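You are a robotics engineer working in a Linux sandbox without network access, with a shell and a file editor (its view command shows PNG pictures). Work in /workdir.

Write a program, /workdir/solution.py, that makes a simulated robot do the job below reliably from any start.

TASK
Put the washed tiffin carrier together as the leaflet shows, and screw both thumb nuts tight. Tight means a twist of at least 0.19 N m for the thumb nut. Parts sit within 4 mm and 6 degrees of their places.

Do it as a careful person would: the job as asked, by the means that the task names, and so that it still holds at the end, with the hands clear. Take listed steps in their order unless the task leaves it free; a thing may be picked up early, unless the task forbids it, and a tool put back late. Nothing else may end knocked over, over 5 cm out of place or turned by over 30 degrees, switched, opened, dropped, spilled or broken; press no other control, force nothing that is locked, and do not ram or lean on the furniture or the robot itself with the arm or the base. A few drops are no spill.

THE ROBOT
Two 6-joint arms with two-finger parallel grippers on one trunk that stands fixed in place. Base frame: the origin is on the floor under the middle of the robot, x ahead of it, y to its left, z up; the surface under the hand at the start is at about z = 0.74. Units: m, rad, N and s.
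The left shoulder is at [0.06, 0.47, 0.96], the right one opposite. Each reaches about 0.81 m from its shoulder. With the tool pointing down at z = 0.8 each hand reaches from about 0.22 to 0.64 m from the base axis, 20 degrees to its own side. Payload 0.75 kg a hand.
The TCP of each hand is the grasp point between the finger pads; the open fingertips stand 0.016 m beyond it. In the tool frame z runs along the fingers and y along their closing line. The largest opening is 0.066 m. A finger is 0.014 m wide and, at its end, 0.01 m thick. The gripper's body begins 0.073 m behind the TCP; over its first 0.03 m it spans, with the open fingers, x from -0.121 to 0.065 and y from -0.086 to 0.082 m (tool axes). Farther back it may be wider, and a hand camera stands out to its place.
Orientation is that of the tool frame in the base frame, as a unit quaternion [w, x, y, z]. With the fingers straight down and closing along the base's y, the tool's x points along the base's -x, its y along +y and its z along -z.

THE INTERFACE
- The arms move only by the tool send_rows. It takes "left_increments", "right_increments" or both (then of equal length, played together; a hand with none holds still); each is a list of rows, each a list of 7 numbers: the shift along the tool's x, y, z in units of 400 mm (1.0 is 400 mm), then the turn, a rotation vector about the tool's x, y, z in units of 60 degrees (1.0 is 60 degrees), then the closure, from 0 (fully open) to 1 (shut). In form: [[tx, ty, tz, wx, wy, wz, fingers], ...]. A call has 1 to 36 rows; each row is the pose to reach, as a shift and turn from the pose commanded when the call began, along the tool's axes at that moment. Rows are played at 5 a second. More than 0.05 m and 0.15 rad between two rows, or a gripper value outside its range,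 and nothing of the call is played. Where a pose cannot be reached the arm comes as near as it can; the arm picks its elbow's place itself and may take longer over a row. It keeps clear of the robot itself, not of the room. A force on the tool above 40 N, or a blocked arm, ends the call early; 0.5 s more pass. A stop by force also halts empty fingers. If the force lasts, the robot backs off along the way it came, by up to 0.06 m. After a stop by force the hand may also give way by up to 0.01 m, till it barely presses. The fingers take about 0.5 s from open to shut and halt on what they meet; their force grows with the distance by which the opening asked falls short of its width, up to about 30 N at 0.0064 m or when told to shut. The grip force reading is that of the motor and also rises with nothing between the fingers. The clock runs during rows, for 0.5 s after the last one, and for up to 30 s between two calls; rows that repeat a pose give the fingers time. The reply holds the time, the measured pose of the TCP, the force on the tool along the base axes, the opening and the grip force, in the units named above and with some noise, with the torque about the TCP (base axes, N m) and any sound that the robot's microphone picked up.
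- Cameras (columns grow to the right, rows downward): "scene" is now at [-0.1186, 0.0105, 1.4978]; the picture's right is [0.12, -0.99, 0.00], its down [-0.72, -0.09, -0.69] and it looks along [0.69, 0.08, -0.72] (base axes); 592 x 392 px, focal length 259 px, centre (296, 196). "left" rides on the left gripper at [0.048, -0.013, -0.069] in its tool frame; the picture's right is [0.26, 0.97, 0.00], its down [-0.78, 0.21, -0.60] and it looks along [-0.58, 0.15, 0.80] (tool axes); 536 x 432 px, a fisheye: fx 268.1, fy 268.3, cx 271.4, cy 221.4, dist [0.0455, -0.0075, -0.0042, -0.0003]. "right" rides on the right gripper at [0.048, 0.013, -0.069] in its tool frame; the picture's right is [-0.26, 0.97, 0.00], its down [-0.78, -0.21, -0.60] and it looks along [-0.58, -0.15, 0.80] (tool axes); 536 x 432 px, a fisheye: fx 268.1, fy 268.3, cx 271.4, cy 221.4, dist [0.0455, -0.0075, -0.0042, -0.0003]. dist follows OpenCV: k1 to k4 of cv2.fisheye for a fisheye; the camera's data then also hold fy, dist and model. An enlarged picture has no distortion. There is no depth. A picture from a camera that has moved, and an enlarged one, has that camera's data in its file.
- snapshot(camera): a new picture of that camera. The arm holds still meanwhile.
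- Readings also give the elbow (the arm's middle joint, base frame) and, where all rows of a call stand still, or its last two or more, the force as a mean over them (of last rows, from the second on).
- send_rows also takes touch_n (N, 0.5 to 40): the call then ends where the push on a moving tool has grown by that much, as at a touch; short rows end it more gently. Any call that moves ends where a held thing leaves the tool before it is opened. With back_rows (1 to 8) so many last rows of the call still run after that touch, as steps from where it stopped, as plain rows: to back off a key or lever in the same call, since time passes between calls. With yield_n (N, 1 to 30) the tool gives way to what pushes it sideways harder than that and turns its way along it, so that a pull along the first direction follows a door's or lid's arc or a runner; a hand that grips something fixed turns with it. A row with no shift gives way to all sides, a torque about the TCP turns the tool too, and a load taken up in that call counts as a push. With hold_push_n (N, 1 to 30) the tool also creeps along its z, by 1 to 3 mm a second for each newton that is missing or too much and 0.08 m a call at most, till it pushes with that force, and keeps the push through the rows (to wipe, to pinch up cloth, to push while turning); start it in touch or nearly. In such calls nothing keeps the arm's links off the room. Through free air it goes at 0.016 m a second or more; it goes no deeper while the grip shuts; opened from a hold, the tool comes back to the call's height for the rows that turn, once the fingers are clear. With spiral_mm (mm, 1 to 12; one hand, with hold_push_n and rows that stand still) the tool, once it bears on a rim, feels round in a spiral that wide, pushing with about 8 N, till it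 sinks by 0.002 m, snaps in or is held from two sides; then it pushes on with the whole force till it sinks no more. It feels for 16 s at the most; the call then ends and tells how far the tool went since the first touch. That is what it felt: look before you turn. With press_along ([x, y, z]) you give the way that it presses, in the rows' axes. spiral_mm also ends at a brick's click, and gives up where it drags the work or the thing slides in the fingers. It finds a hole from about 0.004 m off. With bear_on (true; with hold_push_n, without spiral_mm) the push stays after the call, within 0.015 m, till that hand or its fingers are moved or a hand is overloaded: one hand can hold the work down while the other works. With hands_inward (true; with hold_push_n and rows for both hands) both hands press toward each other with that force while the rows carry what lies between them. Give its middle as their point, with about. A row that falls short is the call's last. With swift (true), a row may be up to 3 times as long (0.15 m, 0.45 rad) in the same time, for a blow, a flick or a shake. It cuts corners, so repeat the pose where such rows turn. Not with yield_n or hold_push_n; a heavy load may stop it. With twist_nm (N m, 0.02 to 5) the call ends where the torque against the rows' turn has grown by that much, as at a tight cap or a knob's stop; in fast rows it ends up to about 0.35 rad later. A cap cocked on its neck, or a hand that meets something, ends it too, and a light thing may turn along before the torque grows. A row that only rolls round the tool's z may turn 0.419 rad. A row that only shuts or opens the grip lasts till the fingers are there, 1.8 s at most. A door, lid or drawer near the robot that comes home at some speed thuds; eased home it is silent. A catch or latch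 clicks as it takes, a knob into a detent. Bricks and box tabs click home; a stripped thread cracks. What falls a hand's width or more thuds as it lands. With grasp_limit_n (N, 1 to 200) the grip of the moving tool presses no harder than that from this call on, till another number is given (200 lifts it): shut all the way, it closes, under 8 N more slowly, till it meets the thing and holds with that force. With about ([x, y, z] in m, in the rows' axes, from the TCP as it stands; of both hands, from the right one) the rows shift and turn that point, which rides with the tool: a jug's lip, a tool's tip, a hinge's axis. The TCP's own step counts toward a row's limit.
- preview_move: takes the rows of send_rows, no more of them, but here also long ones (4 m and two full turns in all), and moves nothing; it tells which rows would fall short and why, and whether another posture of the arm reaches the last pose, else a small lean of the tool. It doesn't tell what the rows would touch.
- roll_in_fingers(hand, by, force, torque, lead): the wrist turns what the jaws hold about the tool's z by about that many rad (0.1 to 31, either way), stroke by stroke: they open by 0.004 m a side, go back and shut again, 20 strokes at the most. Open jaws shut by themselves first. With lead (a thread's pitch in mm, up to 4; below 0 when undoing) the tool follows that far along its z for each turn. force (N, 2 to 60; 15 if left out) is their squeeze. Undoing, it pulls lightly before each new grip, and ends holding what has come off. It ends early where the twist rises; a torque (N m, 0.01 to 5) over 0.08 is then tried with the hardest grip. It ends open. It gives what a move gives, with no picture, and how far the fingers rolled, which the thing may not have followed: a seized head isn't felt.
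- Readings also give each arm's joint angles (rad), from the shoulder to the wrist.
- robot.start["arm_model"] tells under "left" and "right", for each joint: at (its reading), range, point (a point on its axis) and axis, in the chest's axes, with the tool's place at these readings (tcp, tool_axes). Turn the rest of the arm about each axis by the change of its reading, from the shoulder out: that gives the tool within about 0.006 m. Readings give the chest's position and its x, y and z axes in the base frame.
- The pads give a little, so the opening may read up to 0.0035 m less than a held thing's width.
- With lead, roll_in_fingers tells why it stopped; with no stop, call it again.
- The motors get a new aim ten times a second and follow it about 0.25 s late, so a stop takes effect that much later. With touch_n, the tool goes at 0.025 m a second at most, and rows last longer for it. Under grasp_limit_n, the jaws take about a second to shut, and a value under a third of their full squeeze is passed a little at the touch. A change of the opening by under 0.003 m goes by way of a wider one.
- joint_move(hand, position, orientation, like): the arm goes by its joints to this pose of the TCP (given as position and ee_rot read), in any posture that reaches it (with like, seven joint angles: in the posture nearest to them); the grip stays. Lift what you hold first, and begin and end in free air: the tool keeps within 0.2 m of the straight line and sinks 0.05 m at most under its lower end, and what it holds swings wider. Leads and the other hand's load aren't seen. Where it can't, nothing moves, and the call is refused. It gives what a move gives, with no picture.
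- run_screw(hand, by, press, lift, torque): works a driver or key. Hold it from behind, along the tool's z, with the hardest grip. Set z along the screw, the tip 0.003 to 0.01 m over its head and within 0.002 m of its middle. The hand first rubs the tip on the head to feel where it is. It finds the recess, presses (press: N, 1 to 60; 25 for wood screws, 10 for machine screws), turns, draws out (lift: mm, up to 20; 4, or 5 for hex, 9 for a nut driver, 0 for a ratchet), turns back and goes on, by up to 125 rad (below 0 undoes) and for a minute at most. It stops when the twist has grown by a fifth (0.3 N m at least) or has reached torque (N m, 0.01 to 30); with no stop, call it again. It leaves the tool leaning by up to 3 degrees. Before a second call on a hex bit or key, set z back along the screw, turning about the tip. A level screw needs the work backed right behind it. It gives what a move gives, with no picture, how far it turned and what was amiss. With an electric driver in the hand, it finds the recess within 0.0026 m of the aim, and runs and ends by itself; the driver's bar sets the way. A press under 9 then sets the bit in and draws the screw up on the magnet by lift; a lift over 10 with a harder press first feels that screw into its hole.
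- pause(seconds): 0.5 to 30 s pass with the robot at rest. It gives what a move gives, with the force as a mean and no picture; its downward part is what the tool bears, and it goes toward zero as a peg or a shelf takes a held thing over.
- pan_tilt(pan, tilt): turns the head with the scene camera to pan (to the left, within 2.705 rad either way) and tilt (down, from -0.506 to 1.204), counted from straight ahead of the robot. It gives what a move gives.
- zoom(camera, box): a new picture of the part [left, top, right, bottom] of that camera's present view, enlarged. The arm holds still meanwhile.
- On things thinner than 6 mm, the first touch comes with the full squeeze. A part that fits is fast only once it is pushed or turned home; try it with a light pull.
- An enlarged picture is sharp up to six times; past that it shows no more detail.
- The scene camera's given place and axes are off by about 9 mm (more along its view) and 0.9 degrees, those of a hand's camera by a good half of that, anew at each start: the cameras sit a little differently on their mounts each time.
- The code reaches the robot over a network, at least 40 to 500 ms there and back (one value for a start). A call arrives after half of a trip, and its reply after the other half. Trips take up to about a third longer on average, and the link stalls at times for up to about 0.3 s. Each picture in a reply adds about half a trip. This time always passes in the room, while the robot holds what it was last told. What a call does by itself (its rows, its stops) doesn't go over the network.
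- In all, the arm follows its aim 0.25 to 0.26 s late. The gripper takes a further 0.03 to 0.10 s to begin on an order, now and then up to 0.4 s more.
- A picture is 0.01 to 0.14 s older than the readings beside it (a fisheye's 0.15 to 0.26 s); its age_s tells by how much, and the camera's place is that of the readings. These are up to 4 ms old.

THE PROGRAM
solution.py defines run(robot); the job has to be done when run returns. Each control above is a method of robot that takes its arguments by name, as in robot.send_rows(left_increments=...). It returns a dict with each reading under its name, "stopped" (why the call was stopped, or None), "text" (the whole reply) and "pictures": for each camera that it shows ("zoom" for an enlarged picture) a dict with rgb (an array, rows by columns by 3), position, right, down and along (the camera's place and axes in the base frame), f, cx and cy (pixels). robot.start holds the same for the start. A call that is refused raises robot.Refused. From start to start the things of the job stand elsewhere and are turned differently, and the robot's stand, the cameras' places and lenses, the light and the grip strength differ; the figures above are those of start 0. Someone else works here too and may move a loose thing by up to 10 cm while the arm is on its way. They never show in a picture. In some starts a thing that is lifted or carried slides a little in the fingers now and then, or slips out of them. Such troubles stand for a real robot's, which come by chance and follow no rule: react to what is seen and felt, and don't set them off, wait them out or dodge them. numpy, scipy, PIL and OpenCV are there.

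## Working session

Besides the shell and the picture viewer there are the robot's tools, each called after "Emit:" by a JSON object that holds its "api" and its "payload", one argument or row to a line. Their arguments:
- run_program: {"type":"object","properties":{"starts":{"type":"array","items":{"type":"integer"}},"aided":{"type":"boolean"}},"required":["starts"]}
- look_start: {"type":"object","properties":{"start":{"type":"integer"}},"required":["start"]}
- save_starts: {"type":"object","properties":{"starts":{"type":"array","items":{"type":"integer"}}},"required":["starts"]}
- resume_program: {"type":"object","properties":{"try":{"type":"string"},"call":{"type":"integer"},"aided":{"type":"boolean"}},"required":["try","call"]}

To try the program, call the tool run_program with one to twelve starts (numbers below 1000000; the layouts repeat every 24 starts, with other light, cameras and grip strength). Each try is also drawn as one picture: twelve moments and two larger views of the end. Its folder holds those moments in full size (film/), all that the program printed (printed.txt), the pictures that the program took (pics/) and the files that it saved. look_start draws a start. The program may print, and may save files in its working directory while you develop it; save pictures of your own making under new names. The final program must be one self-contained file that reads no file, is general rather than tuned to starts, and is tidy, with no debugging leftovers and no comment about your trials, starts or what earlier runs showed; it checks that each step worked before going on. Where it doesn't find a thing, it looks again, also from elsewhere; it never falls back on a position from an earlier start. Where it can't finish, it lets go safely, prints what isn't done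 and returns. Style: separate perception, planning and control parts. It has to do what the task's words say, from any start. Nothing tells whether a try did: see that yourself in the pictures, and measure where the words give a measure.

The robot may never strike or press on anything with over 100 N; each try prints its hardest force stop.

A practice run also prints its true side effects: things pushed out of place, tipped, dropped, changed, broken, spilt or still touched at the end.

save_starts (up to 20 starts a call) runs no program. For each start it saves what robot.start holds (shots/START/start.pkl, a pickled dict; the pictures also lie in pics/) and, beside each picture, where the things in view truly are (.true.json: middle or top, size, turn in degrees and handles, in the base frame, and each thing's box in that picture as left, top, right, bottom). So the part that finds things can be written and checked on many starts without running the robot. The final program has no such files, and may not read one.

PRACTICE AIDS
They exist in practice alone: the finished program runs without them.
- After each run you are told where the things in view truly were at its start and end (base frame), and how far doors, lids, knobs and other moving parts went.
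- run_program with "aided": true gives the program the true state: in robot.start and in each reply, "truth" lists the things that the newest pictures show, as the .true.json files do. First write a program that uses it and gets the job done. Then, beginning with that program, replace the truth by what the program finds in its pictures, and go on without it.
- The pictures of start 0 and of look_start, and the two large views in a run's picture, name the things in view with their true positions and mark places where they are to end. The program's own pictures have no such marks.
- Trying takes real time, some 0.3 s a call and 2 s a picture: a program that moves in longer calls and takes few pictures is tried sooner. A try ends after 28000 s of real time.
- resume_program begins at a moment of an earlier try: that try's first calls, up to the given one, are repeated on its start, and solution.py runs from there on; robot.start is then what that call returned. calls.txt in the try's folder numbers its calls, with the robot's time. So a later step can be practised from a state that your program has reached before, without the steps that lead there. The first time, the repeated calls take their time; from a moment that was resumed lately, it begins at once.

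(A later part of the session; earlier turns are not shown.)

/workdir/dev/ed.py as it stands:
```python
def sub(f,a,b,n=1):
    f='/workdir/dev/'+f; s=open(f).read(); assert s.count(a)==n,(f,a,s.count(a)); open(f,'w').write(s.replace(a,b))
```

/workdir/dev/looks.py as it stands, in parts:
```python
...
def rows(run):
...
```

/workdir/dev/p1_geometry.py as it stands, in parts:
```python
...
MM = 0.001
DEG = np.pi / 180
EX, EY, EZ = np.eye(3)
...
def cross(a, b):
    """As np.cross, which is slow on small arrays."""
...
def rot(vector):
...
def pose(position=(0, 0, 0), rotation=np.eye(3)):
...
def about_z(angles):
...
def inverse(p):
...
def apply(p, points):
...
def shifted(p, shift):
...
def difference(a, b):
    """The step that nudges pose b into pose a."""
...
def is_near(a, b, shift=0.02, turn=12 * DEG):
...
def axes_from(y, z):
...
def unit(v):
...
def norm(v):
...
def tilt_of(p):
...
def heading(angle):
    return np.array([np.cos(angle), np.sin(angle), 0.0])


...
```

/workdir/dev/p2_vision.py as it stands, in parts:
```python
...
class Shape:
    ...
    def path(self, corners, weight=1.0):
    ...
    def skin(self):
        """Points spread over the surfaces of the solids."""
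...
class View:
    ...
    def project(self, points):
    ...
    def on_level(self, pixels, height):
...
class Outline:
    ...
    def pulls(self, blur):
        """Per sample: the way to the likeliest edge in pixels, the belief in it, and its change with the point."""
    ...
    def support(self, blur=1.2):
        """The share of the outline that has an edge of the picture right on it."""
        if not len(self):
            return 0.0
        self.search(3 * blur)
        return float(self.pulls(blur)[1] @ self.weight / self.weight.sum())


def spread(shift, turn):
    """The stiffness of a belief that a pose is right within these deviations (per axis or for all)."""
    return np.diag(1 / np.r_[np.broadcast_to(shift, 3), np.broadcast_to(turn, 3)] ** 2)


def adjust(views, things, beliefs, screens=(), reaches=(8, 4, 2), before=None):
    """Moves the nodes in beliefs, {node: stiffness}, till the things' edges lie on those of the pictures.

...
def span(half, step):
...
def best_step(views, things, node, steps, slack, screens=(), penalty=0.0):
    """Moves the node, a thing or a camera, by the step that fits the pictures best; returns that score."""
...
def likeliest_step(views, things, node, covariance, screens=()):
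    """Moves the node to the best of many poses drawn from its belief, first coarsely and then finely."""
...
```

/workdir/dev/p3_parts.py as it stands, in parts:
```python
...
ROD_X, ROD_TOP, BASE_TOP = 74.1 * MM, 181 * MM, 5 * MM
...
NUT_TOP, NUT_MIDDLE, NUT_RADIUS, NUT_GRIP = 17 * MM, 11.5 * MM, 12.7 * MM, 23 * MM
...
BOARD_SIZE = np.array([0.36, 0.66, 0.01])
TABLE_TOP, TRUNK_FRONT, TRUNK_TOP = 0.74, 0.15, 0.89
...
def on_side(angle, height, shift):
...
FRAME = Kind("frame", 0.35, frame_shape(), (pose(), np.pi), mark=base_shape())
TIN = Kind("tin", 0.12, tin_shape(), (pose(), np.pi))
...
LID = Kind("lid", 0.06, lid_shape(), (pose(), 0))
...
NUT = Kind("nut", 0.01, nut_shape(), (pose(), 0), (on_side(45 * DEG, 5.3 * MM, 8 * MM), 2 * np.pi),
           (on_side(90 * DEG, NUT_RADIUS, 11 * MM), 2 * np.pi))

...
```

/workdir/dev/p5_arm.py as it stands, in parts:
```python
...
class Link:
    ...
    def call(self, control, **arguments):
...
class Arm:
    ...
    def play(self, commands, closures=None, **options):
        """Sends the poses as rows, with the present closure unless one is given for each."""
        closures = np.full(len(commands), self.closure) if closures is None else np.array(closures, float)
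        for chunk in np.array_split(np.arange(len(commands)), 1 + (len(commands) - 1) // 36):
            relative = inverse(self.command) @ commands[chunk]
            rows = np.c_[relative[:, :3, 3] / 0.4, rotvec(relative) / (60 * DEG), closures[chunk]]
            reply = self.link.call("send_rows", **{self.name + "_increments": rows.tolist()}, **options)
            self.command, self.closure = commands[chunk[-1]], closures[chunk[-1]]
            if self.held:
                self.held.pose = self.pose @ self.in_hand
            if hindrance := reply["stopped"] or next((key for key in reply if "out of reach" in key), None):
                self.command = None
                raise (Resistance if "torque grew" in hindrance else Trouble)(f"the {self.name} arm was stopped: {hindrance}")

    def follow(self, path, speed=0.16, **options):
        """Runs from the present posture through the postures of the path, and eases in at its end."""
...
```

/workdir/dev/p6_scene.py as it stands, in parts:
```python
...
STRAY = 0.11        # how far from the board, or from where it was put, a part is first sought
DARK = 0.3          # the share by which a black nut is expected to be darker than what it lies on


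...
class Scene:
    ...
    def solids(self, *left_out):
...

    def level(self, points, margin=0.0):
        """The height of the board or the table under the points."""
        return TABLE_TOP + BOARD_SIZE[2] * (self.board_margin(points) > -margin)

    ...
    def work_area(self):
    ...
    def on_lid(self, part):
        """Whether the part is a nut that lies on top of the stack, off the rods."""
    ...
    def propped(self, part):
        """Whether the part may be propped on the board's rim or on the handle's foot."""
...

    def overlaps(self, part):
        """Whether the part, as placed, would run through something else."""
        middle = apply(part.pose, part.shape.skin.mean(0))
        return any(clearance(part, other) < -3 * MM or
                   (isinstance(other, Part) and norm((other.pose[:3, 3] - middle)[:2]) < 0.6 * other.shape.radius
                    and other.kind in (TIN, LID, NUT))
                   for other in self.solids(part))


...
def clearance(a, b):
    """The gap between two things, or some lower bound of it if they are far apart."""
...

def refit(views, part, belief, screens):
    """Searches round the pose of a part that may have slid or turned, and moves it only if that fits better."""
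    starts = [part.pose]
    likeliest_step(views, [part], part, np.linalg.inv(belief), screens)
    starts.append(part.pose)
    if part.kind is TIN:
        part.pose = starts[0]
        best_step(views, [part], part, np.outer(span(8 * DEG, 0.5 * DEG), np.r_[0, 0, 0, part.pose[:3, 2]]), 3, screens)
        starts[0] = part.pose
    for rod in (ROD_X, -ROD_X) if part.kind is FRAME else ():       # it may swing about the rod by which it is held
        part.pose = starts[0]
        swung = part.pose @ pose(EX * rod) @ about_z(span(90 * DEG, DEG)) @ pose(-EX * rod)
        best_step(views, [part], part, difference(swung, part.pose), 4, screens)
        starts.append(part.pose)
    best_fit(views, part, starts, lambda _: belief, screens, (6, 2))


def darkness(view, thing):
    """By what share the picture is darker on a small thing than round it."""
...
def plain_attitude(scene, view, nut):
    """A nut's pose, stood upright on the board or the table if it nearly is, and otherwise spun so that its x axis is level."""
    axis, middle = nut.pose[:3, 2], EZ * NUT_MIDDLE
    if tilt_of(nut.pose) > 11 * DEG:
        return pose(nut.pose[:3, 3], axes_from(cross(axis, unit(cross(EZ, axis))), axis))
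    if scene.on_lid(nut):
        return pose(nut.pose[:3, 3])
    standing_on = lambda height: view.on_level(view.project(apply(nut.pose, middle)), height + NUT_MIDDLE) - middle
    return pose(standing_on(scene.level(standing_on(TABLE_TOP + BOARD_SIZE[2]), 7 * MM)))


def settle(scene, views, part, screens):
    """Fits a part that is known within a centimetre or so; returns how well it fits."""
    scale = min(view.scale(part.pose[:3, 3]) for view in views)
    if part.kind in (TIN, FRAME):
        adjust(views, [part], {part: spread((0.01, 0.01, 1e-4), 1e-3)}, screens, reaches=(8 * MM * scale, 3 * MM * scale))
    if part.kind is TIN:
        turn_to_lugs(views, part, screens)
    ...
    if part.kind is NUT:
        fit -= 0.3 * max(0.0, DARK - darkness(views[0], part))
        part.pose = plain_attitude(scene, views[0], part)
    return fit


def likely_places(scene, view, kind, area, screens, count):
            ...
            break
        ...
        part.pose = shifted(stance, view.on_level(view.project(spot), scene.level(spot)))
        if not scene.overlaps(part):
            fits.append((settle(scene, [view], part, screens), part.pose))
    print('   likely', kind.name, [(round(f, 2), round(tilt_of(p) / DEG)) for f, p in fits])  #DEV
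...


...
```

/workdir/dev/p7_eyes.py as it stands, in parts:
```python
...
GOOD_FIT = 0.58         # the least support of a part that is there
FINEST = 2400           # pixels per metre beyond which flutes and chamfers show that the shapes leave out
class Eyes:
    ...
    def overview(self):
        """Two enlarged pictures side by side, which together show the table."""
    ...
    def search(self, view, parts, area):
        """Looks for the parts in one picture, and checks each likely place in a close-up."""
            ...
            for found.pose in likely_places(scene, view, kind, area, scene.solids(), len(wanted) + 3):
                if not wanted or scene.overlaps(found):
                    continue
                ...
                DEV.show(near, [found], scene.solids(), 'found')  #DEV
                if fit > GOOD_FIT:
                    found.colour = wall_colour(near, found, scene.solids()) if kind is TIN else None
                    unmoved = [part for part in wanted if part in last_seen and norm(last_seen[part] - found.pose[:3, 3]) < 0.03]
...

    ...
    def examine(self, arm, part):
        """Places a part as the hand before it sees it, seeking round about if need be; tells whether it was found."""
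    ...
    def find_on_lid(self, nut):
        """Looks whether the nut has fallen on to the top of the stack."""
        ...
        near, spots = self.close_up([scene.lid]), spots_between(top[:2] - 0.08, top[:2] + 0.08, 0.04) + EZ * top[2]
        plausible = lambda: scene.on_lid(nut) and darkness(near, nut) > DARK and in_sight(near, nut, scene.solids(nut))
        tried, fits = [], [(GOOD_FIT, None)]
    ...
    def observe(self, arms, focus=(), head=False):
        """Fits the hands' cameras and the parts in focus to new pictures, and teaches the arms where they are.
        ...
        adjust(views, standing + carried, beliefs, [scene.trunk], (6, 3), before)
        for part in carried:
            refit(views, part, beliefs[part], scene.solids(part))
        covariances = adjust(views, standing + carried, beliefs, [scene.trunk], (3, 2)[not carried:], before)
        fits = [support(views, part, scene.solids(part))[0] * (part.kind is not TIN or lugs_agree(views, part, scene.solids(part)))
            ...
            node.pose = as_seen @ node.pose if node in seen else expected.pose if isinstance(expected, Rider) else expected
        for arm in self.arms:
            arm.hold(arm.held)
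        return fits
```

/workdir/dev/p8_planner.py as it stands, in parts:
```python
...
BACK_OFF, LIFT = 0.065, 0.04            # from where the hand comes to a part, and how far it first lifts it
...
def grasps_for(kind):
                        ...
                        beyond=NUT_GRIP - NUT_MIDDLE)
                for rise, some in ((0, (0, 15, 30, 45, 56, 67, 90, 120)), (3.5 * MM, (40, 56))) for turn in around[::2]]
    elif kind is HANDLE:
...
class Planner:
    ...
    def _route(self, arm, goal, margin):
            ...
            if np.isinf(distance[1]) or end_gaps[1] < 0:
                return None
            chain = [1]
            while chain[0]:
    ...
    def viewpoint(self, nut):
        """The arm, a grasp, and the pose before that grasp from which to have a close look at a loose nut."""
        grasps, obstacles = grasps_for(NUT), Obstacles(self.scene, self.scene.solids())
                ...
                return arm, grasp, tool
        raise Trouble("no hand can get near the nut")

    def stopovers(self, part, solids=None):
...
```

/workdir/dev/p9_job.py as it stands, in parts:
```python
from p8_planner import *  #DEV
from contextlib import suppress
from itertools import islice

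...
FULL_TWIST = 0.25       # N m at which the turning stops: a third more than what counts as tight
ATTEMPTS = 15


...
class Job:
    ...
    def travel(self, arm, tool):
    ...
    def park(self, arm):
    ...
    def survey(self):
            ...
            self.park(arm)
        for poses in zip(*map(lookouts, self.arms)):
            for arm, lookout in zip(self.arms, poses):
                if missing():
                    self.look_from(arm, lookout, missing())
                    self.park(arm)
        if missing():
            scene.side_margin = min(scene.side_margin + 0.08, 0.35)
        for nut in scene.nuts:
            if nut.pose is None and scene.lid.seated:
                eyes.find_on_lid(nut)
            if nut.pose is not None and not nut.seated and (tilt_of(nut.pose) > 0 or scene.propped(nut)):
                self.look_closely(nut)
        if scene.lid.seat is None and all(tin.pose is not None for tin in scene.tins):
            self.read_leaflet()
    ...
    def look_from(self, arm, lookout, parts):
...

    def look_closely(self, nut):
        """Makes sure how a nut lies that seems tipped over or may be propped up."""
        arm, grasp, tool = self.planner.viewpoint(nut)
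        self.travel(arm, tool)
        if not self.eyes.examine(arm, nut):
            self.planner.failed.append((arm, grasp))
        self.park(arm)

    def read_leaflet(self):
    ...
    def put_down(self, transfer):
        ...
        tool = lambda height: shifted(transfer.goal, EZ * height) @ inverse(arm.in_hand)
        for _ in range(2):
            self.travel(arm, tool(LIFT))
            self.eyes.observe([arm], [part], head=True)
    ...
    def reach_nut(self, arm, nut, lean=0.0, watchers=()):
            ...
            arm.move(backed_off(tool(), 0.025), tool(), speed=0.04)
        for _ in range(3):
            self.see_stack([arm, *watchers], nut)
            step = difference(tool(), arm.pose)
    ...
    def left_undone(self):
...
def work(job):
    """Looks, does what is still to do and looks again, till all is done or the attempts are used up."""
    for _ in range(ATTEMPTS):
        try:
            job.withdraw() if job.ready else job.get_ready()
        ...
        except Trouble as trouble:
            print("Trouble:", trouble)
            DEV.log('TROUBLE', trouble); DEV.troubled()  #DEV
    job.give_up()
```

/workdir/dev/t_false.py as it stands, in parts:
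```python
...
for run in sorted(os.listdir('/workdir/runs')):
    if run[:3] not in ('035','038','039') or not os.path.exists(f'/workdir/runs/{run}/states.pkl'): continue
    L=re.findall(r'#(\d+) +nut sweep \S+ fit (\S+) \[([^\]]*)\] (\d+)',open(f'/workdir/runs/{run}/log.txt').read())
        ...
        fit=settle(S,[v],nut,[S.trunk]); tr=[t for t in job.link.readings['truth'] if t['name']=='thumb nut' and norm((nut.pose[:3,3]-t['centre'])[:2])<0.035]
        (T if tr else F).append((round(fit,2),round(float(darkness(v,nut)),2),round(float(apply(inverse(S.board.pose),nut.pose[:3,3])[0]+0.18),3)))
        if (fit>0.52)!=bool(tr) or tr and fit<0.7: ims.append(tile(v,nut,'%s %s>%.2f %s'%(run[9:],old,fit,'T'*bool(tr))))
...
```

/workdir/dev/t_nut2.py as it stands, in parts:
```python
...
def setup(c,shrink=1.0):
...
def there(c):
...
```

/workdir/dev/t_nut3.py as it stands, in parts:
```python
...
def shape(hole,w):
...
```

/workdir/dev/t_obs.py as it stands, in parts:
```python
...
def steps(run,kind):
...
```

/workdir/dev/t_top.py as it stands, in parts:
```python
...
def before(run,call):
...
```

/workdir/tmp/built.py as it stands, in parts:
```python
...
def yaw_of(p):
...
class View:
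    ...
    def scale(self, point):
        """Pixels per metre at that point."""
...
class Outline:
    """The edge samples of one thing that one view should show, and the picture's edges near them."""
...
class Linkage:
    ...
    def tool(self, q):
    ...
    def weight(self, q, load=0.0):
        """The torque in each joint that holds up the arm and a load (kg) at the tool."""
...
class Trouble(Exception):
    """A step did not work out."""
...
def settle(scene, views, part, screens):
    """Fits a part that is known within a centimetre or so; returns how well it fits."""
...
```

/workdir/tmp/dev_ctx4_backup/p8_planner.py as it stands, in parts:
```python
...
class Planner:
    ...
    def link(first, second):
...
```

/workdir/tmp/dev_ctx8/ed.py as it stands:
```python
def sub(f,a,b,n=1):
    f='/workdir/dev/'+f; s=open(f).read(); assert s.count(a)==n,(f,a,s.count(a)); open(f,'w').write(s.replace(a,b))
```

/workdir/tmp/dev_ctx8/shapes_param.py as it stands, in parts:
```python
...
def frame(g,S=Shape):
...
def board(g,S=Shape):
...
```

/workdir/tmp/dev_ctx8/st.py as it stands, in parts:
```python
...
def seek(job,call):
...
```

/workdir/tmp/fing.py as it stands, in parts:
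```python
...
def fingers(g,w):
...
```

View /workdir/tmp/m.png

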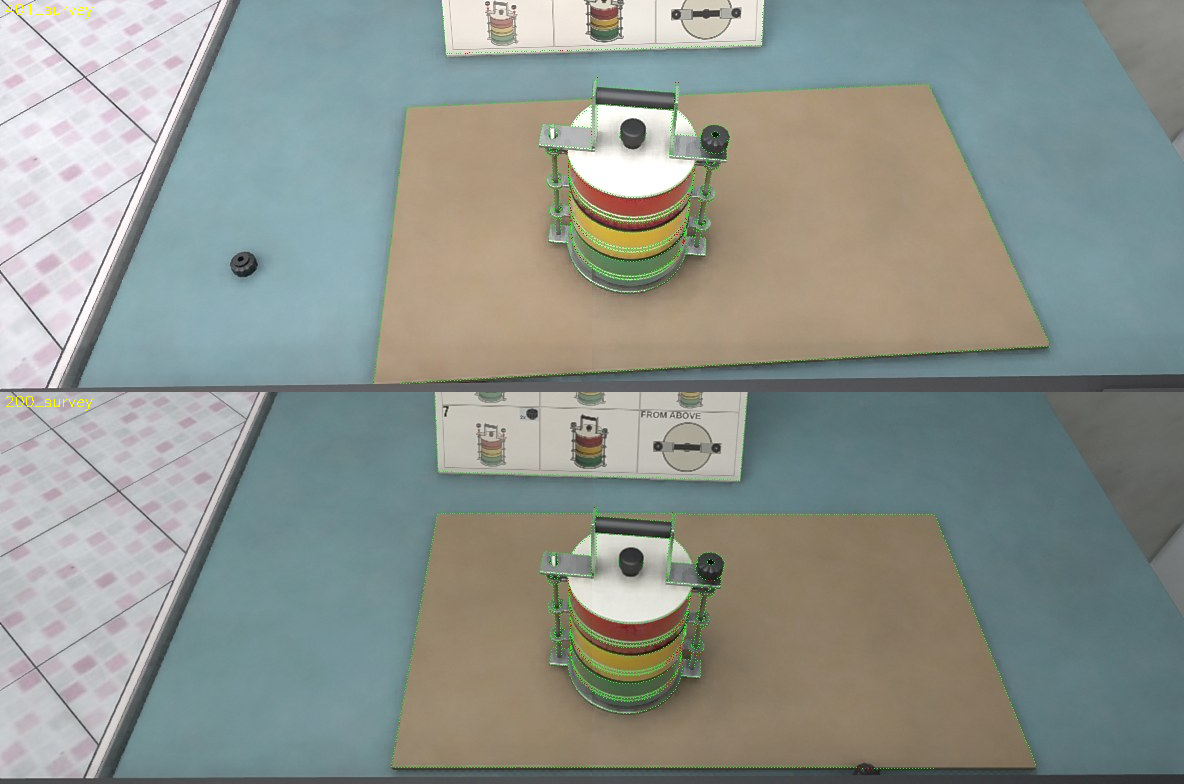

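```bash
cd /workdir/dev; for k in 2 3 5 6 7 8 9; do cp p${k}_*.py ../tmp/p${k}_040.py; done; cat > /tmp/e1.py <<'EOF'
import sys; sys.path.insert(0,'/workdir/dev')
from ed import sub
# weakest direction
sub('p2_vision.py','''        return float(self.pulls(blur)[1] @ self.weight / self.weight.sum())
''','''        return float(self.pulls(blur)[1] @ self.weight / self.weight.sum())

    def weakest_support(self, blur=1.2):
        """The same for the edges of the direction that is least borne out."""
        if not len(self):
            return 0.0
        self.search(3 * blur)
        shares = self.weight * (heading(np.arange(0, 180, 15) * DEG)[:2].T @ self.normals.T) ** 4
        return float((shares @ self.pulls(blur)[1] / (shares.sum(1) + 0.5)).min())
''')
sub('p1_geometry.py','''    return np.array([np.cos(angle), np.sin(angle), 0.0])''','''    return np.array([np.cos(angle), np.sin(angle), 0.0 * angle])''')
# table's front edge
sub('p6_scene.py','''    def level(self, points, margin=0.0):''','''    def over_table(self, point):
        """Whether the point lies behind the table's front edge, which runs just before the board's."""
        return apply(inverse(self.board.pose), point)[0] > -BOARD_SIZE[0] / 2 - 0.032

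    def level(self, points, margin=0.0):''')
sub('p6_scene.py','''    def overlaps(self, part):
        """Whether the part, as placed, would run through something else."""
        middle = apply(part.pose, part.shape.skin.mean(0))
        return any(clearance(part, other) < -3 * MM or
                   (isinstance(other, Part) and norm((other.pose[:3, 3] - middle)[:2]) < 0.6 * other.shape.radius
                    and other.kind in (TIN, LID, NUT))
                   for other in self.solids(part))
''','''    def has_room(self, part):
        """Whether the part, as placed, would lie on the table and run through nothing else."""
        middle = apply(part.pose, part.shape.skin.mean(0))
        within = lambda other: (isinstance(other, Part) and other.kind in (TIN, LID, NUT) and
                                norm((other.pose[:3, 3] - middle)[:2]) < 0.6 * other.shape.radius)
        return self.over_table(middle) and not any(clearance(part, other) < -3 * MM or within(other) for other in self.solids(part))
''')
sub('p6_scene.py','        if not scene.overlaps(part):\n','        if scene.has_room(part):\n')
sub('p7_eyes.py','if not wanted or scene.overlaps(found):','if not (wanted and scene.has_room(found)):')
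sub('p7_eyes.py','''                if fit > GOOD_FIT:
                    found.colour''','''                if fit > GOOD_FIT and scene.over_table(apply(found.pose, found.shape.skin.mean(0))):
                    found.colour''')
# upside-down nut
sub('p3_parts.py','''           (on_side(90 * DEG, NUT_RADIUS, 11 * MM), 2 * np.pi))''','''           (on_side(90 * DEG, NUT_RADIUS, 11 * MM), 2 * np.pi), (on_side(180 * DEG, NUT_TOP, 0), 0))''')
sub('p6_scene.py','''    """A nut's pose, stood upright on the board or the table if it nearly is, and otherwise spun so that its x axis is level."""
    axis, middle = nut.pose[:3, 2], EZ * NUT_MIDDLE
    if tilt_of(nut.pose) > 11 * DEG:
        return pose(nut.pose[:3, 3], axes_from(cross(axis, unit(cross(EZ, axis))), axis))
    if scene.on_lid(nut):
        return pose(nut.pose[:3, 3])
    standing_on = lambda height: view.on_level(view.project(apply(nut.pose, middle)), height + NUT_MIDDLE) - middle
    return pose(standing_on(scene.level(standing_on(TABLE_TOP + BOARD_SIZE[2]), 7 * MM)))
''','''    """A nut's pose, stood flat on one of its ends if it nearly is, and otherwise spun so that its x axis is level."""
    axis = nut.pose[:3, 2]
    if abs(axis[2]) < np.cos(11 * DEG):
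        return pose(nut.pose[:3, 3], axes_from(cross(axis, unit(cross(EZ, axis))), axis))
    rest = NUT.rests[0 if axis[2] > 0 else -1][0]
    if scene.on_lid(nut):
        return pose(nut.pose[:3, 3], rest[:3, :3])
    middle, pixel = apply(rest, EZ * NUT_MIDDLE), view.project(apply(nut.pose, EZ * NUT_MIDDLE))
    standing_on = lambda height: view.on_level(pixel, height + middle[2]) - middle
    return shifted(rest, standing_on(scene.level(standing_on(TABLE_TOP + BOARD_SIZE[2]), 7 * MM)))
''')
sub('p8_planner.py','(0, 15, 30, 45, 56, 67, 90, 120))','(0, 15, 30, 45, 56, 67, 90, 120, 145))')
# refusal
sub('p5_arm.py','''            reply = self.link.call("send_rows", **{self.name + "_increments": rows.tolist()}, **options)
            self.command, self.closure = commands[chunk[-1]], closures[chunk[-1]]
''','''            self.command = None
            reply = self.link.call("send_rows", **{self.name + "_increments": rows.tolist()}, **options)
            self.closure = closures[chunk[-1]]
''')
sub('p5_arm.py','''                self.command = None
                raise (Resistance if "torque grew" in hindrance else Trouble)(f"the {self.name} arm was stopped: {hindrance}")
''','''                raise (Resistance if "torque grew" in hindrance else Trouble)(f"the {self.name} arm was stopped: {hindrance}")
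            self.command = commands[chunk[-1]]
''')
# frame swing
sub('p6_scene.py','''def refit(views, part, belief, screens):
    """Searches round the pose of a part that may have slid or turned, and moves it only if that fits better."""''','''def swings(frame, tool):
    """The poses in which the frame may hang when it has spun about the rod that the tool holds, and tipped in the fingers."""
    held = apply(inverse(frame.pose), tool[:3, 3])
    on_rod = pose((np.sign(held[0]) * ROD_X, 0, held[2]))
    spun = frame.pose @ on_rod @ about_z(span(120 * DEG, 2.5 * DEG)) @ inverse(on_rod)
    return (tool @ pose(rotation=rot(np.outer(span(30 * DEG, 2 * DEG), EY)))[:, None] @ inverse(tool) @ spun).reshape(-1, 4, 4)


def refit(views, part, belief, screens, others=None):
    """Searches round the pose of a part that may have slid or turned, and among other poses; moves it only if that fits better."""''')
sub('p6_scene.py','''    for rod in (ROD_X, -ROD_X) if part.kind is FRAME else ():       # it may swing about the rod by which it is held
        part.pose = starts[0]
        swung = part.pose @ pose(EX * rod) @ about_z(span(90 * DEG, DEG)) @ pose(-EX * rod)
        best_step(views, [part], part, difference(swung, part.pose), 4, screens)
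        starts.append(part.pose)
''','''    if others is not None:
        part.pose = starts[0]
        best_step(views, [part], part, difference(others, part.pose), 6, screens)
        likeliest_step(views, [part], part, np.linalg.inv(belief), screens)
        starts.append(part.pose)
''')
sub('p7_eyes.py','''        for part in carried:
            refit(views, part, beliefs[part], scene.solids(part))
''','''        for arm in self.arms:
            if part := arm.held:
                refit(views, part, beliefs[part], scene.solids(part), swings(part, arm.pose) if part.kind is FRAME else None)
                if not is_near(part.pose, expected_poses[part]):
                    del before[part]
''')
EOF
python /tmp/e1.py; grep -n "before" p7_eyes.py | head -20; grep -c "left the tool" ../runs/03[589]*/log.txt ../runs/040*/log.txt | grep -v ":0"
```

```text
116:        """Places a part as the hand before it sees it, seeking round about if need be; tells whether it was found."""
195:        adjust([view], [fingers], {view.camera: spread(0.005, 0.5 * DEG)}, reaches=(6, 3, 2), before={view.camera: arm.given_mount})
211:        before = {node: node.pose for node in standing + carried + [view.camera for view in views]}
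216:                before[part], beliefs[part] = Rider(scene.frame, part.seat, part.shape), seat_play(part)
224:                before[arm.held], arm.held.pose = rider, rider.pose
226:        adjust(views, standing + carried, beliefs, [scene.trunk], (6, 3), before)
231:                    del before[part]
232:        covariances = adjust(views, standing + carried, beliefs, [scene.trunk], (3, 2)[not carried:], before)
248:        for node in sorted(standing, key=lambda node: isinstance(before[node], Rider)):
249:            expected = before[node]
../runs/035_start25/log.txt:1
../runs/035_start37/log.txt:1
../runs/035_start82/log.txt:1
../runs/035_start95/log.txt:2
../runs/038_start46/log.txt:1
../runs/038_start98/log.txt:1
../runs/040_start167/log.txt:1
```

```bash
cd /workdir/dev; cat > /tmp/e1.py <<'EOF'
import sys; sys.path.insert(0,'/workdir/dev')
from ed import sub
sub('p7_eyes.py','''                refit(views, part, beliefs[part], scene.solids(part), swings(part, arm.pose) if part.kind is FRAME else None)
                if not is_near(part.pose, expected_poses[part]):
                    del before[part]
''','''                as_gripped = part.pose
                refit(views, part, beliefs[part], scene.solids(part), swings(part, arm.pose) if part.kind is FRAME else None)
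                if not is_near(part.pose, as_gripped):
                    before[part] = part.pose
''')
EOF
python /tmp/e1.py
cat > t_swing.py <<'EOF'
from t_obs import *
DEV.log=lambda *a:None
for run in sys.argv[1:]:
  for job,call,arms,focus,head in steps(run,FRAME):
    if call>90 or not arms[0].held: continue
    t=time.process_time(); f=job.eyes.observe(arms,focus,head); fr=focus[0]
    print(run,call,np.round(f,2),apply(fr.pose,EZ*0.0905).round(3),round(yaw_of(fr.pose)/DEG),round(tilt_of(fr.pose)/DEG),[(u['centre'],u['yaw'],u['tilt']) for u in job.link.readings['truth'] if 'frame' in u['name']],'%.1fs'%(time.process_time()-t))
EOF
grep -B1 "truth carrier" ../runs/03[589]*/log.txt | grep "put down 0.3" | cut -c1-60
cat > t_dark.py <<'EOF'
from t_nut2 import *
P=[];N=[];U=[]
for i,c in enumerate(C):
    S,v,nut=setup(c,1.0); 
    if there(c) and i%2!=int(sys.argv[1]) and c['truth']['tilt']<5: continue
    S,v,nut=setup(c,min(1,FINEST/v.scale(nut.pose[:3,3]))); keep=p6_scene.plain_attitude; p6_scene.plain_attitude=lambda s,v,n:n.pose
    fit=settle(S,[v],nut,S.solids(nut)); w=Outline(v,nut,S.solids(nut)).weakest_support()
    (P if there(c) else N).append((round(w,2),round(float(fit),2)))
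    if tilt_of(nut.pose)>2.2: U.append((i,round(float(fit),2),there(c) and c['truth']['tilt']))
print(len(P),sorted(P)[:25]); print(sorted(N,key=lambda e:-e[1])[:20]); print('upside',U)
EOF
python t_dark.py 0 > /tmp/o1.txt 2>&1 & python t_swing.py 040_start153 039_start136 040_start147; wait; cat /tmp/o1.txt
```

```text
../runs/038_start103/log.txt- 182.0 #80 put down 0.36    0.0
../runs/039_start136/log.txt- 192.8 #85 put down 0.30    0.0
040_start153 42 [0.82] [ 0.442 -0.129  0.88 ] 3 1 [([0.44, -0.135, 0.879], 4.0, 1)] 2.6s
040_start153 46 [0.81] [ 0.426 -0.057  0.889] -146 10 [([0.424, -0.063, 0.889], -145.0, 10)] 2.4s
040_start153 50 [0.81] [ 0.342 -0.016  0.882] -76 13 [([0.34, -0.022, 0.882], -75.0, 13)] 2.7s
039_start136 65 [0.84] [ 0.486 -0.042  0.876] 0 1 [([0.502, -0.038, 0.875], 0.0, 1)] 2.6s
039_start136 68 [0.8] [0.379 0.005 0.873] -75 7 [([0.395, 0.009, 0.873], -75.0, 7)] 2.4s
039_start136 78 [0.83] [0.26  0.027 0.863] 109 10 [([0.277, 0.032, 0.861], 108.0, 10)] 2.4s
106 [(0.6, 0.63), (0.6, 0.65), (0.63, 0.68), (0.63, 0.71), (0.64, 0.68), (0.64, 0.69), (0.65, 0.69), (0.65, 0.7), (0.67, 0.7), (0.67, 0.72), (0.67, 0.73), (0.67, 0.74), (0.68, 0.73), (0.68, 0.73), (0.69, 0.72), (0.69, 0.74), (0.69, 0.75), (0.69, 0.75), (0.69, 0.76), (0.7, 0.7), (0.7, 0.74), (0.7, 0.75), (0.7, 0.75), (0.7, 0.75), (0.7, 0.75)]
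[(0.1, 0.4), (0.3, 0.37), (0.29, 0.36), (0.26, 0.34), (0.3, 0.34), (0.14, 0.23), (0.06, 0.14), (0.29, 0.1), (0.13, 0.07), (0.1, 0.03), (0.11, 0.03), (0.05, 0.0)]
upside [(68, 0.34, None)]
```

```bash
cd /workdir/dev; cat > /tmp/e1.py <<'EOF'
import sys; sys.path.insert(0,'/workdir/dev')
from ed import sub
sub('p6_scene.py','''        fit -= 0.3 * max(0.0, DARK - darkness(views[0], part))
''','''        fit = min(fit, Outline(views[0], part, screens).weakest_support() + 0.1)      # two long edges make no nut
''')
sub('p6_scene.py','''DARK = 0.3          # the share by which a black nut is expected to be darker than what it lies on
''','')
sub('p7_eyes.py','darkness(near, nut) > DARK and','darkness(near, nut) > 0.3 and')
sub('p9_job.py','''        for _ in range(2):
            self.travel(arm, tool(LIFT))''','''        for _ in range(3):
            self.travel(arm, tool(LIFT))''')
sub('p9_job.py','''        for poses in zip(*map(lookouts, self.arms)):
            for arm, lookout in zip(self.arms, poses):
                if missing():
                    self.look_from(arm, lookout, missing())
                    self.park(arm)
        if missing():
            scene.side_margin = min(scene.side_margin + 0.08, 0.35)
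        for nut in scene.nuts:
            if nut.pose is None and scene.lid.seated:
                eyes.find_on_lid(nut)
            if nut.pose is not None and not nut.seated and (tilt_of(nut.pose) > 0 or scene.propped(nut)):
                self.look_closely(nut)
''','''        self.look_closely(scene.nuts)
        if missing():
            scene.side_margin = min(scene.side_margin + 0.08, 0.35)
            self.seek(eyes.overview())
        for poses in zip(*map(lookouts, self.arms)):
            for arm, lookout in zip(self.arms, poses):
                if sought := missing():
                    self.look_from(arm, lookout, sought)
                    self.park(arm)
                    self.look_closely(sought)
        for nut in scene.nuts:
            if nut.pose is None and scene.lid.seated:
                eyes.find_on_lid(nut)
                self.look_closely([nut])
''')
sub('p9_job.py','''            self.seek(eyes.overview())
''','''            sought = missing()
            eyes.search(eyes.overview(), sought, scene.work_area())
            self.look_closely(sought)
''')
sub('p9_job.py','''        if missing():
            scene.side_margin = min(scene.side_margin + 0.08, 0.35)
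            sought = missing()
''','''        if sought := missing():
            scene.side_margin = min(scene.side_margin + 0.08, 0.3)
''')
sub('p9_job.py','''    def look_closely(self, nut):
        """Makes sure how a nut lies that seems tipped over or may be propped up."""
        arm, grasp, tool = self.planner.viewpoint(nut)
        self.travel(arm, tool)
        if not self.eyes.examine(arm, nut):
            self.planner.failed.append((arm, grasp))
        self.park(arm)
''','''    def look_closely(self, parts):
        """Makes sure how those loose nuts among the parts lie that seem tipped over or may be propped up."""
        for nut in [part for part in parts if part.kind is NUT and part.pose is not None and not part.seated]:
            if (tilt_of(nut.pose) > 0 or self.scene.propped(nut)) and (viewpoint := self.planner.viewpoint(nut)):
                arm, grasp, tool = viewpoint
                self.travel(arm, tool)
                if not self.eyes.examine(arm, nut):
                    self.planner.failed.append((arm, grasp))
                self.park(arm)
''')
sub('p8_planner.py','''        raise Trouble("no hand can get near the nut")
''','''        return None
''')
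sub('p8_planner.py','from which to have a close look at a loose nut."""','from which to have a close look at a loose nut, if any."""')
EOF
python /tmp/e1.py
sed -i "s/if run\[:3\] not in ('035','038','039') or/if run[:3] not in sys.argv[1:] or/; s/round(float(darkness(v,nut)),2),//; s/L\[:9\]/L[:14]+[l for l in L[14:] if float(l[1])>0.57]/; s/(round(fit,2),round/(round(float(fit),2),round/" t_false.py
python t_false.py 035 038 039 > /tmp/o1.txt 2>&1 & python t_false.py 040 | tail -3; wait; tail -3 /tmp/o1.txt
```

```text
true [(0.67, -0.018), (0.77, 0.072), (0.78, 0.058), (0.8, 0.053)]
false [(0.63, -0.032), (0.6, -0.051), (0.55, 0.327), (0.55, -0.049), (0.54, -0.045), (0.54, -0.049), (0.53, -0.052), (0.5, -0.036), (0.42, -0.03), (0.42, -0.039), (0.41, -0.036), (0.38, -0.044), (0.37, -0.049), (0.35, -0.039), (0.31, -0.048), (0.3, -0.023), (0.29, -0.041), (0.29, -0.041), (0.28, -0.053), (0.27, 0.347), (0.26, -0.047), (0.23, -0.047), (0.22, -0.035), (0.19, -0.065), (0.13, -0.024)] 26
true [(0.54, -0.011), (0.55, -0.009), (0.63, 0.147), (0.64, 0.147), (0.65, 0.147), (0.66, -0.018), (0.67, 0.147), (0.69, -0.007), (0.7, -0.013), (0.7, -0.012), (0.72, -0.004), (0.73, 0.053), (0.75, 0.033), (0.76, 0.389), (0.77, -0.013), (0.77, 0.39), (0.79, 0.034), (0.79, 0.035), (0.79, 0.035), (0.81, -0.009)]
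false [(0.56, -0.043), (0.52, -0.093), (0.5, 0.158), (0.46, -0.032), (0.46, -0.043), (0.44, -0.036), (0.44, -0.039), (0.43, -0.114), (0.42, -0.035), (0.39, -0.031), (0.37, -0.031), (0.36, 0.345), (0.36, -0.039), (0.35, 0.014), (0.34, 0.184), (0.33, -0.034), (0.33, -0.04), (0.33, -0.048), (0.32, -0.013), (0.32, -0.031), (0.31, 0.014), (0.29, -0.046), (0.28, -0.005), (0.28, -0.032), (0.28, -0.068)] 43
```

```bash
cd /workdir/dev; cat > /tmp/e1.py <<'EOF'
import sys; sys.path.insert(0,'/workdir/dev')
from ed import sub
sub('p6_scene.py','-BOARD_SIZE[0] / 2 - 0.032','-BOARD_SIZE[0] / 2 - 0.028')
sub('p9_job.py','min(scene.side_margin + 0.08, 0.3)','min(scene.side_margin + 0.08, 0.26)')
sub('p9_job.py','''    for _ in range(ATTEMPTS):
        try:''','''    setbacks = Counter()
    while setbacks.total() < MOST_SETBACKS and max(setbacks.values(), default=0) < MOST_ALIKE:
        try:''')
sub('p9_job.py','''            print("Trouble:", trouble)
''','''            print("Trouble:", trouble)
            setbacks[str(trouble), len(job.left_undone())] += 1
''')
sub('p9_job.py','ATTEMPTS = 15\n','MOST_SETBACKS, MOST_ALIKE = 14, 4       # after so many in all, or of one sort at one step, the job is given up\n')
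sub('p9_job.py','from contextlib import suppress\n','from collections import Counter\nfrom contextlib import suppress\n')
EOF
python /tmp/e1.py; cd ../runs; for r in 035_* 038_* 039_* 040_*; do awk -v r=$r '/=====/{p=$4" "$5; if($3=="=====")p=$4" "$5; else p=$3" "$4} /TROUBLE/{sub(/.*TROUBLE /,""); m=substr($0,1,90); gsub(/stopped in row [0-9]+ \([a-z]+ hand\): /,"",m); if(m!=last) s=s" ["p"] "substr(m,1,60)";"; last=m} END{if(s) print r, substr(s,1,420)}' $r/log.txt; done
```

```text
035_start25  [nut ] the left arm was stopped: the held thing left the tool; the ;
035_start31  [handle ] there is no clear way for the right arm; [nut ] the carrier or its nut is not where it was;
035_start37  [nut ] the left arm was stopped: the held thing left the tool; the ;
035_start48  [nut ] the carrier or its nut is not where it was;
035_start54  [nut ] the carrier or its nut is not where it was;
035_start76  [nut ] the carrier or its nut is not where it was;
035_start77  [nut ] the carrier or its nut is not where it was;
035_start80  [nut ] the fingers missed the nut; [nut ] not found;
035_start81  [nut ] the carrier or its nut is not where it was;
035_start82  [lid ] the right arm was stopped: the held thing left the tool; th; [nut ] the carrier or its nut is not where it was;
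035_start95  [aside handle] the left arm was stopped: the held thing left the tool; the ; [tin ] the right arm was stopped: the held thing left the tool; t; [handle ] the handle did not go on to the rods; [nut ] the nut or the frame is not where it should be;
038_start100  [aside nut] the nut did not come with the hand; [tin ] the tin did not go on to the rods; [tin ] the left arm was stopped: the force on the tool passed its ; [tin ] the tin did not stay where it was put; [tin ] a tin was not found; [nut ] the nut or the frame is not where it should be; [nut ] a nut was not found;
038_start103  [aside nut] the frame did not stay where it was put;
038_start104  [handle ] the handle did not go on to the rods;
038_start43  [aside nut] the fingers missed the nut;
038_start46  [aside nut] the fingers missed the nut; [tin ] the right arm was stopped: the held thing left the tool; t; [nut ] the nut or the frame is not where it should be; [nut ] a nut was not found;
038_start98  [aside nut] the nut did not stay where it was put; [lid ] the right arm was stopped: the held thing left the tool; t; [nut ] the fingers missed the nut;
039_start120  [lid ] the fingers missed the lid;
039_start123  [nut ] the fingers missed the nut; [nut ] the nut is not where it was; [nut ] a nut was not found; [nut ] the nut is not where it was;
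039_start131  [nut ] a nut was not found; [nut ] the nut is not where it was; [nut ] a nut was not found;
039_start132  [aside nut] the nut is not where it was;
039_start136  [aside nut] the right arm cannot reach that far; [aside nut] the frame did not stay where it was put;
039_start138  [aside nut] the nut is not where it was;
039_start143  [tin ] the tin is not where it was;
040_start153  [frame ] the frame did not stay where it was put; [aside nut] the right arm was stopped: the force on the tool passed its; [aside nut] the right arm was stopped: the force on the tool passed it; [aside nut] the nut did not stay where it was put; [aside nut] the fingers missed the nut; [aside nut] send_rows was refused: row 1 steps farther than a row can; n;
040_start154  [nut ] a nut was not found; [nut ] no hand can get near the nut;
040_start159  [aside nut] there is no clear way for the right arm;
040_start167  [aside nut] the left arm was stopped: the held thing left the tool; the; [tin ] the tin does not sit right; [nut ] the nut is not where it was; [nut ] a nut was not found;
```

```bash
cd /workdir/runs; grep -v "picture\|obs " 040_start159/log.txt | grep -B14 -A3 "TROUBLE" | cut -c1-170; echo ......; grep -v "picture" 040_start167/log.txt | grep -B22 -A8 "TROUBLE the tin does" | cut -c1-190; echo .....;  grep -v "picture\|obs \|plan \|stack\|at nut\|truth" 040_start155/log.txt | awk '/===== nut/{n++} n==2' | head -50 | cut -c1-170
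```

```text
  95.7 #41    plan nut [(0, 43, 0, 4)] [0.5, 0.41] 124
  95.7 #41    plan nut [(0, 15, 0, 7)] [0.21, 0.23] 100
  95.7 #41    plan nut [(1, 77, 0, 2)] [0.05, 9.97] 667
  95.7 #41    plan nut [(1, 51, 0, 261), (0, 162, 261, 14)] [0.99, 1.15, 0.45, 0.36] 1639
  95.7 #41 ===== aside nut
  95.7 #41 checkpoint 41 03:34:19 cpu 33 rss 156620 216388 2946844
  95.7 #41    plan nut [(1, 51, 0, 261), (0, 162, 261, 14)] [0.99, 1.15, 0.45, 0.36] 1639
 118.5 #46 nut 0.81 [ 0.214 -0.11   0.75 ] [0. 0. 1.]
 118.5 #46    truth thumb nut [0.224, -0.109, 0.758] 180.0 0 [0.75, 0.767]
 125.5 #47 at grasp    0.0    0.3    0.4 | -0.09   0.03   0.09
 127.1 #48 gripped 0.025 29.7    0.4    1.0    0.6 |  0.21  -0.09  -0.08
 129.9 #51 in hand 0.025    3.3    0.1   -5.5 | -0.90   4.25   0.74
 129.9 #51    truth thumb nut [0.226, -0.109, 0.799] 178.0 1 [0.791, 0.808]
 129.9 #51    plan nut [(1, 0, 0, 261), (0, 163, 261, 14)] [0.0, 1.03, 0.45, 0.36] 1236
 129.9 #51 TROUBLE there is no clear way for the right arm
 139.2 #54    lugs [np.float64(2.0), np.float64(3.1), np.float64(2.3), np.float64(1.8), np.float64(1.5), np.float64(0.7), np.float64(0.1), np.float64(-0.1), np.float64(-0
 139.2 #54    lugs [np.float64(0.7), np.float64(1.3), np.float64(1.4), np.float64(1.4), np.float64(1.0), np.float64(0.6), np.float64(0.4), np.float64(0.5), np.float64(3.7
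 139.2 #54    lugs [np.float64(-0.7), np.float64(-0.8), np.float64(-0.4), np.float64(-0.7), np.float64(-1.0), np.float64(-1.2), np.float64(-0.8), np.float64(-0.8), np.flo
......
 531.1 #234 gripped 0.0033 23.1   -0.4    0.7   -0.7 |  0.23   0.03  -0.11
 533.5 #237 obs left surprise   -0.2    1.2   -0.0 |  0.05   0.12  -0.01 fit 0.67 of 37 [0.74]
 533.5 #237 in hand 0.0033   -2.7   -2.2    0.2 |  0.82  -0.30   2.66
 533.5 #237    truth food tin [0.31, 0.123, 0.816] -102.0 0 [0.788, 0.844]
 533.5 #237    plan tin [(0, 0, 0, 1)] [0.0, 0.11] 2
 539.4 #238    watch 474 1.36 [-0.23 -0.13  0.05]
 545.2 #243 obs left surprise    0.8    0.9   -1.0 | -0.02   0.24  -0.30 fit 0.74 of 335 [0.73 0.81]
 545.2 #243 obs right surprise    0.4   -0.0   -0.2 | -0.11   0.05  -0.05 fit 0.76 of 1080 [0.73 0.81]
 545.2 #243 look   -0.9   -1.7  139.0 | -0.41   0.01  -0.02 miss 1.7 mouth 86 [0.73 0.81]
 551.6 #248 obs left surprise    0.2   -0.4   -1.4 | -0.16   0.13   0.44 fit 0.80 of 277 [0.74 0.82]
 551.6 #248 obs right surprise    0.6    0.1    0.1 | -0.07   0.13   0.01 fit 0.76 of 986 [0.74 0.82]
 551.6 #248 look   -0.0    0.6   91.0 |  0.51   0.30   1.30 miss 1.9 mouth 86 [0.74 0.82]
 558.7 #249 peck    0.2    0.3   73.7 |  0.05  -0.22   0.02
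 558.7 #253 obs left surprise    0.1    0.1   -0.8 | -0.06   0.21   0.00 fit 0.78 of 305 [0.73 0.81]
 558.7 #253 obs right surprise    0.1   -0.3    0.0 |  0.04   0.05   0.07 fit 0.77 of 852 [0.73 0.81]
 558.7 #253 look    0.7    0.1   73.0 |  0.10  -0.49   0.09 miss 0.4 mouth 86 [0.73 0.81]
 570.3 #260 obs left surprise   -0.3    0.3   -0.2 |  0.05  -0.07  -0.08 fit 0.76 of 1080 [0.76 0.8 ]
 570.3 #260 obs right surprise    0.1   -0.1    0.0 | -0.11   0.00  -0.02 fit 0.78 of 1181 [0.76 0.8 ]
 570.3 #260 look    3.9   -1.6    2.5 | -0.51  -3.89  -0.73 miss 2.3 mouth 86 [0.76 0.8 ]
 570.3 #260    truth food tin [0.366, -0.033, 0.783] -89.0 0 [0.756, 0.811]
 570.3 #260    truth food tin [0.366, -0.029, 0.836] -89.0 4 [0.801, 0.87]
 570.3 #260    truth carrier frame [0.365, -0.031, 0.841] 91.0 0 [0.75, 0.931]
 570.3 #260 TROUBLE the tin does not sit right
 585.0 #265 stack at [ 0.36  -0.025  0.752] 0.77
 585.0 #266 on frame tin (0.8078076108175558, 1096) (array([ 0.00435935, -0.00111301,  0.00352217]), 0.07417065935689471)
 585.0 #266    lugs [np.float64(2.2), np.float64(2.7), np.float64(2.2), np.float64(2.5), np.float64(1.9), np.float64(0.3), np.float64(2.4), np.float64(2.8), np.float64(1.3), np.float64(0.7),
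 585.0 #266    lugs [np.float64(-0.0), np.float64(-0.0), np.float64(-0.0), np.float64(0.2), np.float64(-0.8), np.float64(-1.0), np.float64(-1.3), np.float64(-0.7), np.float64(-0.3), np.float
 585.0 #266    lugs [np.float64(0.1), np.float64(1.8), np.float64(1.4), np.float64(0.4), np.float64(1.8), np.float64(2.4), np.float64(1.6), np.float64(1.3), np.float64(2.2), np.float64(1.8),
 585.0 #266    likely tin [(0.81, 0), (0.53, 1), (0.55, 2)]
 585.0 #267    lugs [np.float64(4.4), np.float64(1.1), np.float64(1.2), np.float64(2.4), np.float64(2.2), np.float64(1.6), np.float64(2.3), np.float64(2.4), np.float64(2.3), np.float64(1.7),
 585.0 #267   tin sweep 0.00 fit 0.82 [0.559 0.087 0.751] 0
.....
 877.2 #380 ===== nut
 877.2 #380 checkpoint 380 04:00:49 cpu 240 rss 191312 228460 3109868
 894.3 #386 nut 0.78 [0.348 0.348 0.74 ] [0. 0. 1.]
 899.4 #387 at grasp    0.5    1.3    0.2 |  0.07   0.05   0.29
 901.2 #388 gripped 0.0247 33.4    0.7    1.2    0.3 |  0.07  -0.06   0.17
 903.9 #391 in hand 0.0247    1.7    0.5   -0.5 |  0.28   0.83   0.19
 911.5 #392    watch 438 1.56 [-0.2  -0.17  0.05]
 918.1 #397 look   -0.1    0.3   24.2 | -0.62  -0.18  -0.50 miss 0.3 mouth 6 [0.72 0.81]
 925.8 #402 look   -2.8    1.7   11.1 | -1.31   0.19   0.41 miss 3.3 mouth 6 [0.72 0.82]
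 935.0 #407 look   -0.2   -1.0   12.4 |  0.05   0.39   0.36 miss 1.1 mouth 6 [0.71 0.82]
 942.3 #408 peck    0.9   -1.0    5.4 |  0.44  -0.27   0.18
 942.3 #412 look    0.9   -1.3    4.9 | -0.20  -0.81   0.27 miss 1.6 mouth 6 [0.71 0.82]
 952.7 #418 look    1.1   -0.7   13.1 |  2.64  -0.75  -0.10 miss 1.4 mouth 6 [0.69 0.82]
 960.4 #419 peck    1.3   -1.1    5.6 |  0.33  -0.17   0.04
 976.5 #421 spiral [-0.0033, -0.0063, -0.0065]
 976.5 #425 look   11.6   -7.5   -1.9 | -3.80  -5.39  -1.61 miss 13.8 mouth 6 [0.66 0.67]
 986.8 #431 look    2.6   -1.9   12.2 |  4.38  11.56  -2.08 miss 3.2 mouth 6 [0.72 0.74]
 994.4 #436 look   -0.1   -3.8   11.0 | -1.14   2.43  -0.40 miss 3.8 mouth 6 [0.74 0.75]
1002.4 #441 look   -0.5   -1.5   12.2 | -1.05   0.60  -0.36 miss 1.6 mouth 6 [0.73 0.75]
1009.7 #442 peck   -1.5    1.7    3.1 |  0.05   0.10  -0.17
1022.8 #444 spiral [0.0049, 0.0048, -0.0013]
1022.8 #448 look   -4.9    8.9    2.0 | -0.17  -1.06   0.21 miss 10.2 mouth 6 [0.73 0.83]
1034.4 #454 look   -1.3    1.0   12.4 | -1.13   3.10  -0.19 miss 1.6 mouth 6 [0.74 0.83]
1042.0 #455 peck    1.0    0.3    5.1 |  0.28  -0.15  -0.31
1050.7 #457 spiral [-0.0005, 0.0023, -0.007]
1050.7 #461 look   -0.5   -0.4   -1.0 | -1.69   0.42  -0.56 miss 0.7 mouth 6 [0.71 0.84]
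1061.0 #467 look   -0.1    0.0   -0.6 |  0.09   0.19  -0.02 miss 0.1 mouth 6 [0.83 0.83]
1061.0 #467    watch 450 1.56 [-0.19 -0.16  0.09]
1268.4 #527    watch 454 1.74 [-0.22  0.19  0.11]
1329.0 #548 ===== tighten
1329.0 #548 checkpoint 548 04:17:20 cpu 335 rss 193888 230540 3105748
1371.1 #567 stroke right 0   rolled 50 twist 0.30 aside 1.6 w 24.3 other 25.2 yaw [55.0]
1375.3 #569 stroke right 1 STOP row 3 rolled 5 twist -0.21 aside 1.0 w 24.5 other 25.2 yaw [46.0]
1388.6 #580 ===== tighten
1388.6 #580 checkpoint 580 04:20:15 cpu 343 rss 194960 230540 3236556
1430.5 #602 stroke left 0   rolled 44 twist 0.30 aside 1.7 w 24.5 other 25.2 yaw [-111.0]
1436.2 #604 stroke left 1 STOP row 5 rolled 23 twist -0.30 aside 0.9 w 24.1 other 25.2 yaw [-131.0]
1448.9 #615 ===== tighten
1448.9 #615 checkpoint 615 04:23:12 cpu 353 rss 195056 230540 3244300
1484.5 #634 stroke right 0 STOP row 3 rolled 2 twist -0.32 aside 0.9 w 24.4 other 24.9 yaw [43.0]
1498.4 #645 ===== tighten
1498.4 #645 checkpoint 645 04:25:11 cpu 361 rss 196040 230540 3359520
1532.6 #664 stroke left 0 STOP row 3 rolled 8 twist -0.21 aside 0.9 w 24.4 other 25.1 yaw [-143.0]
```

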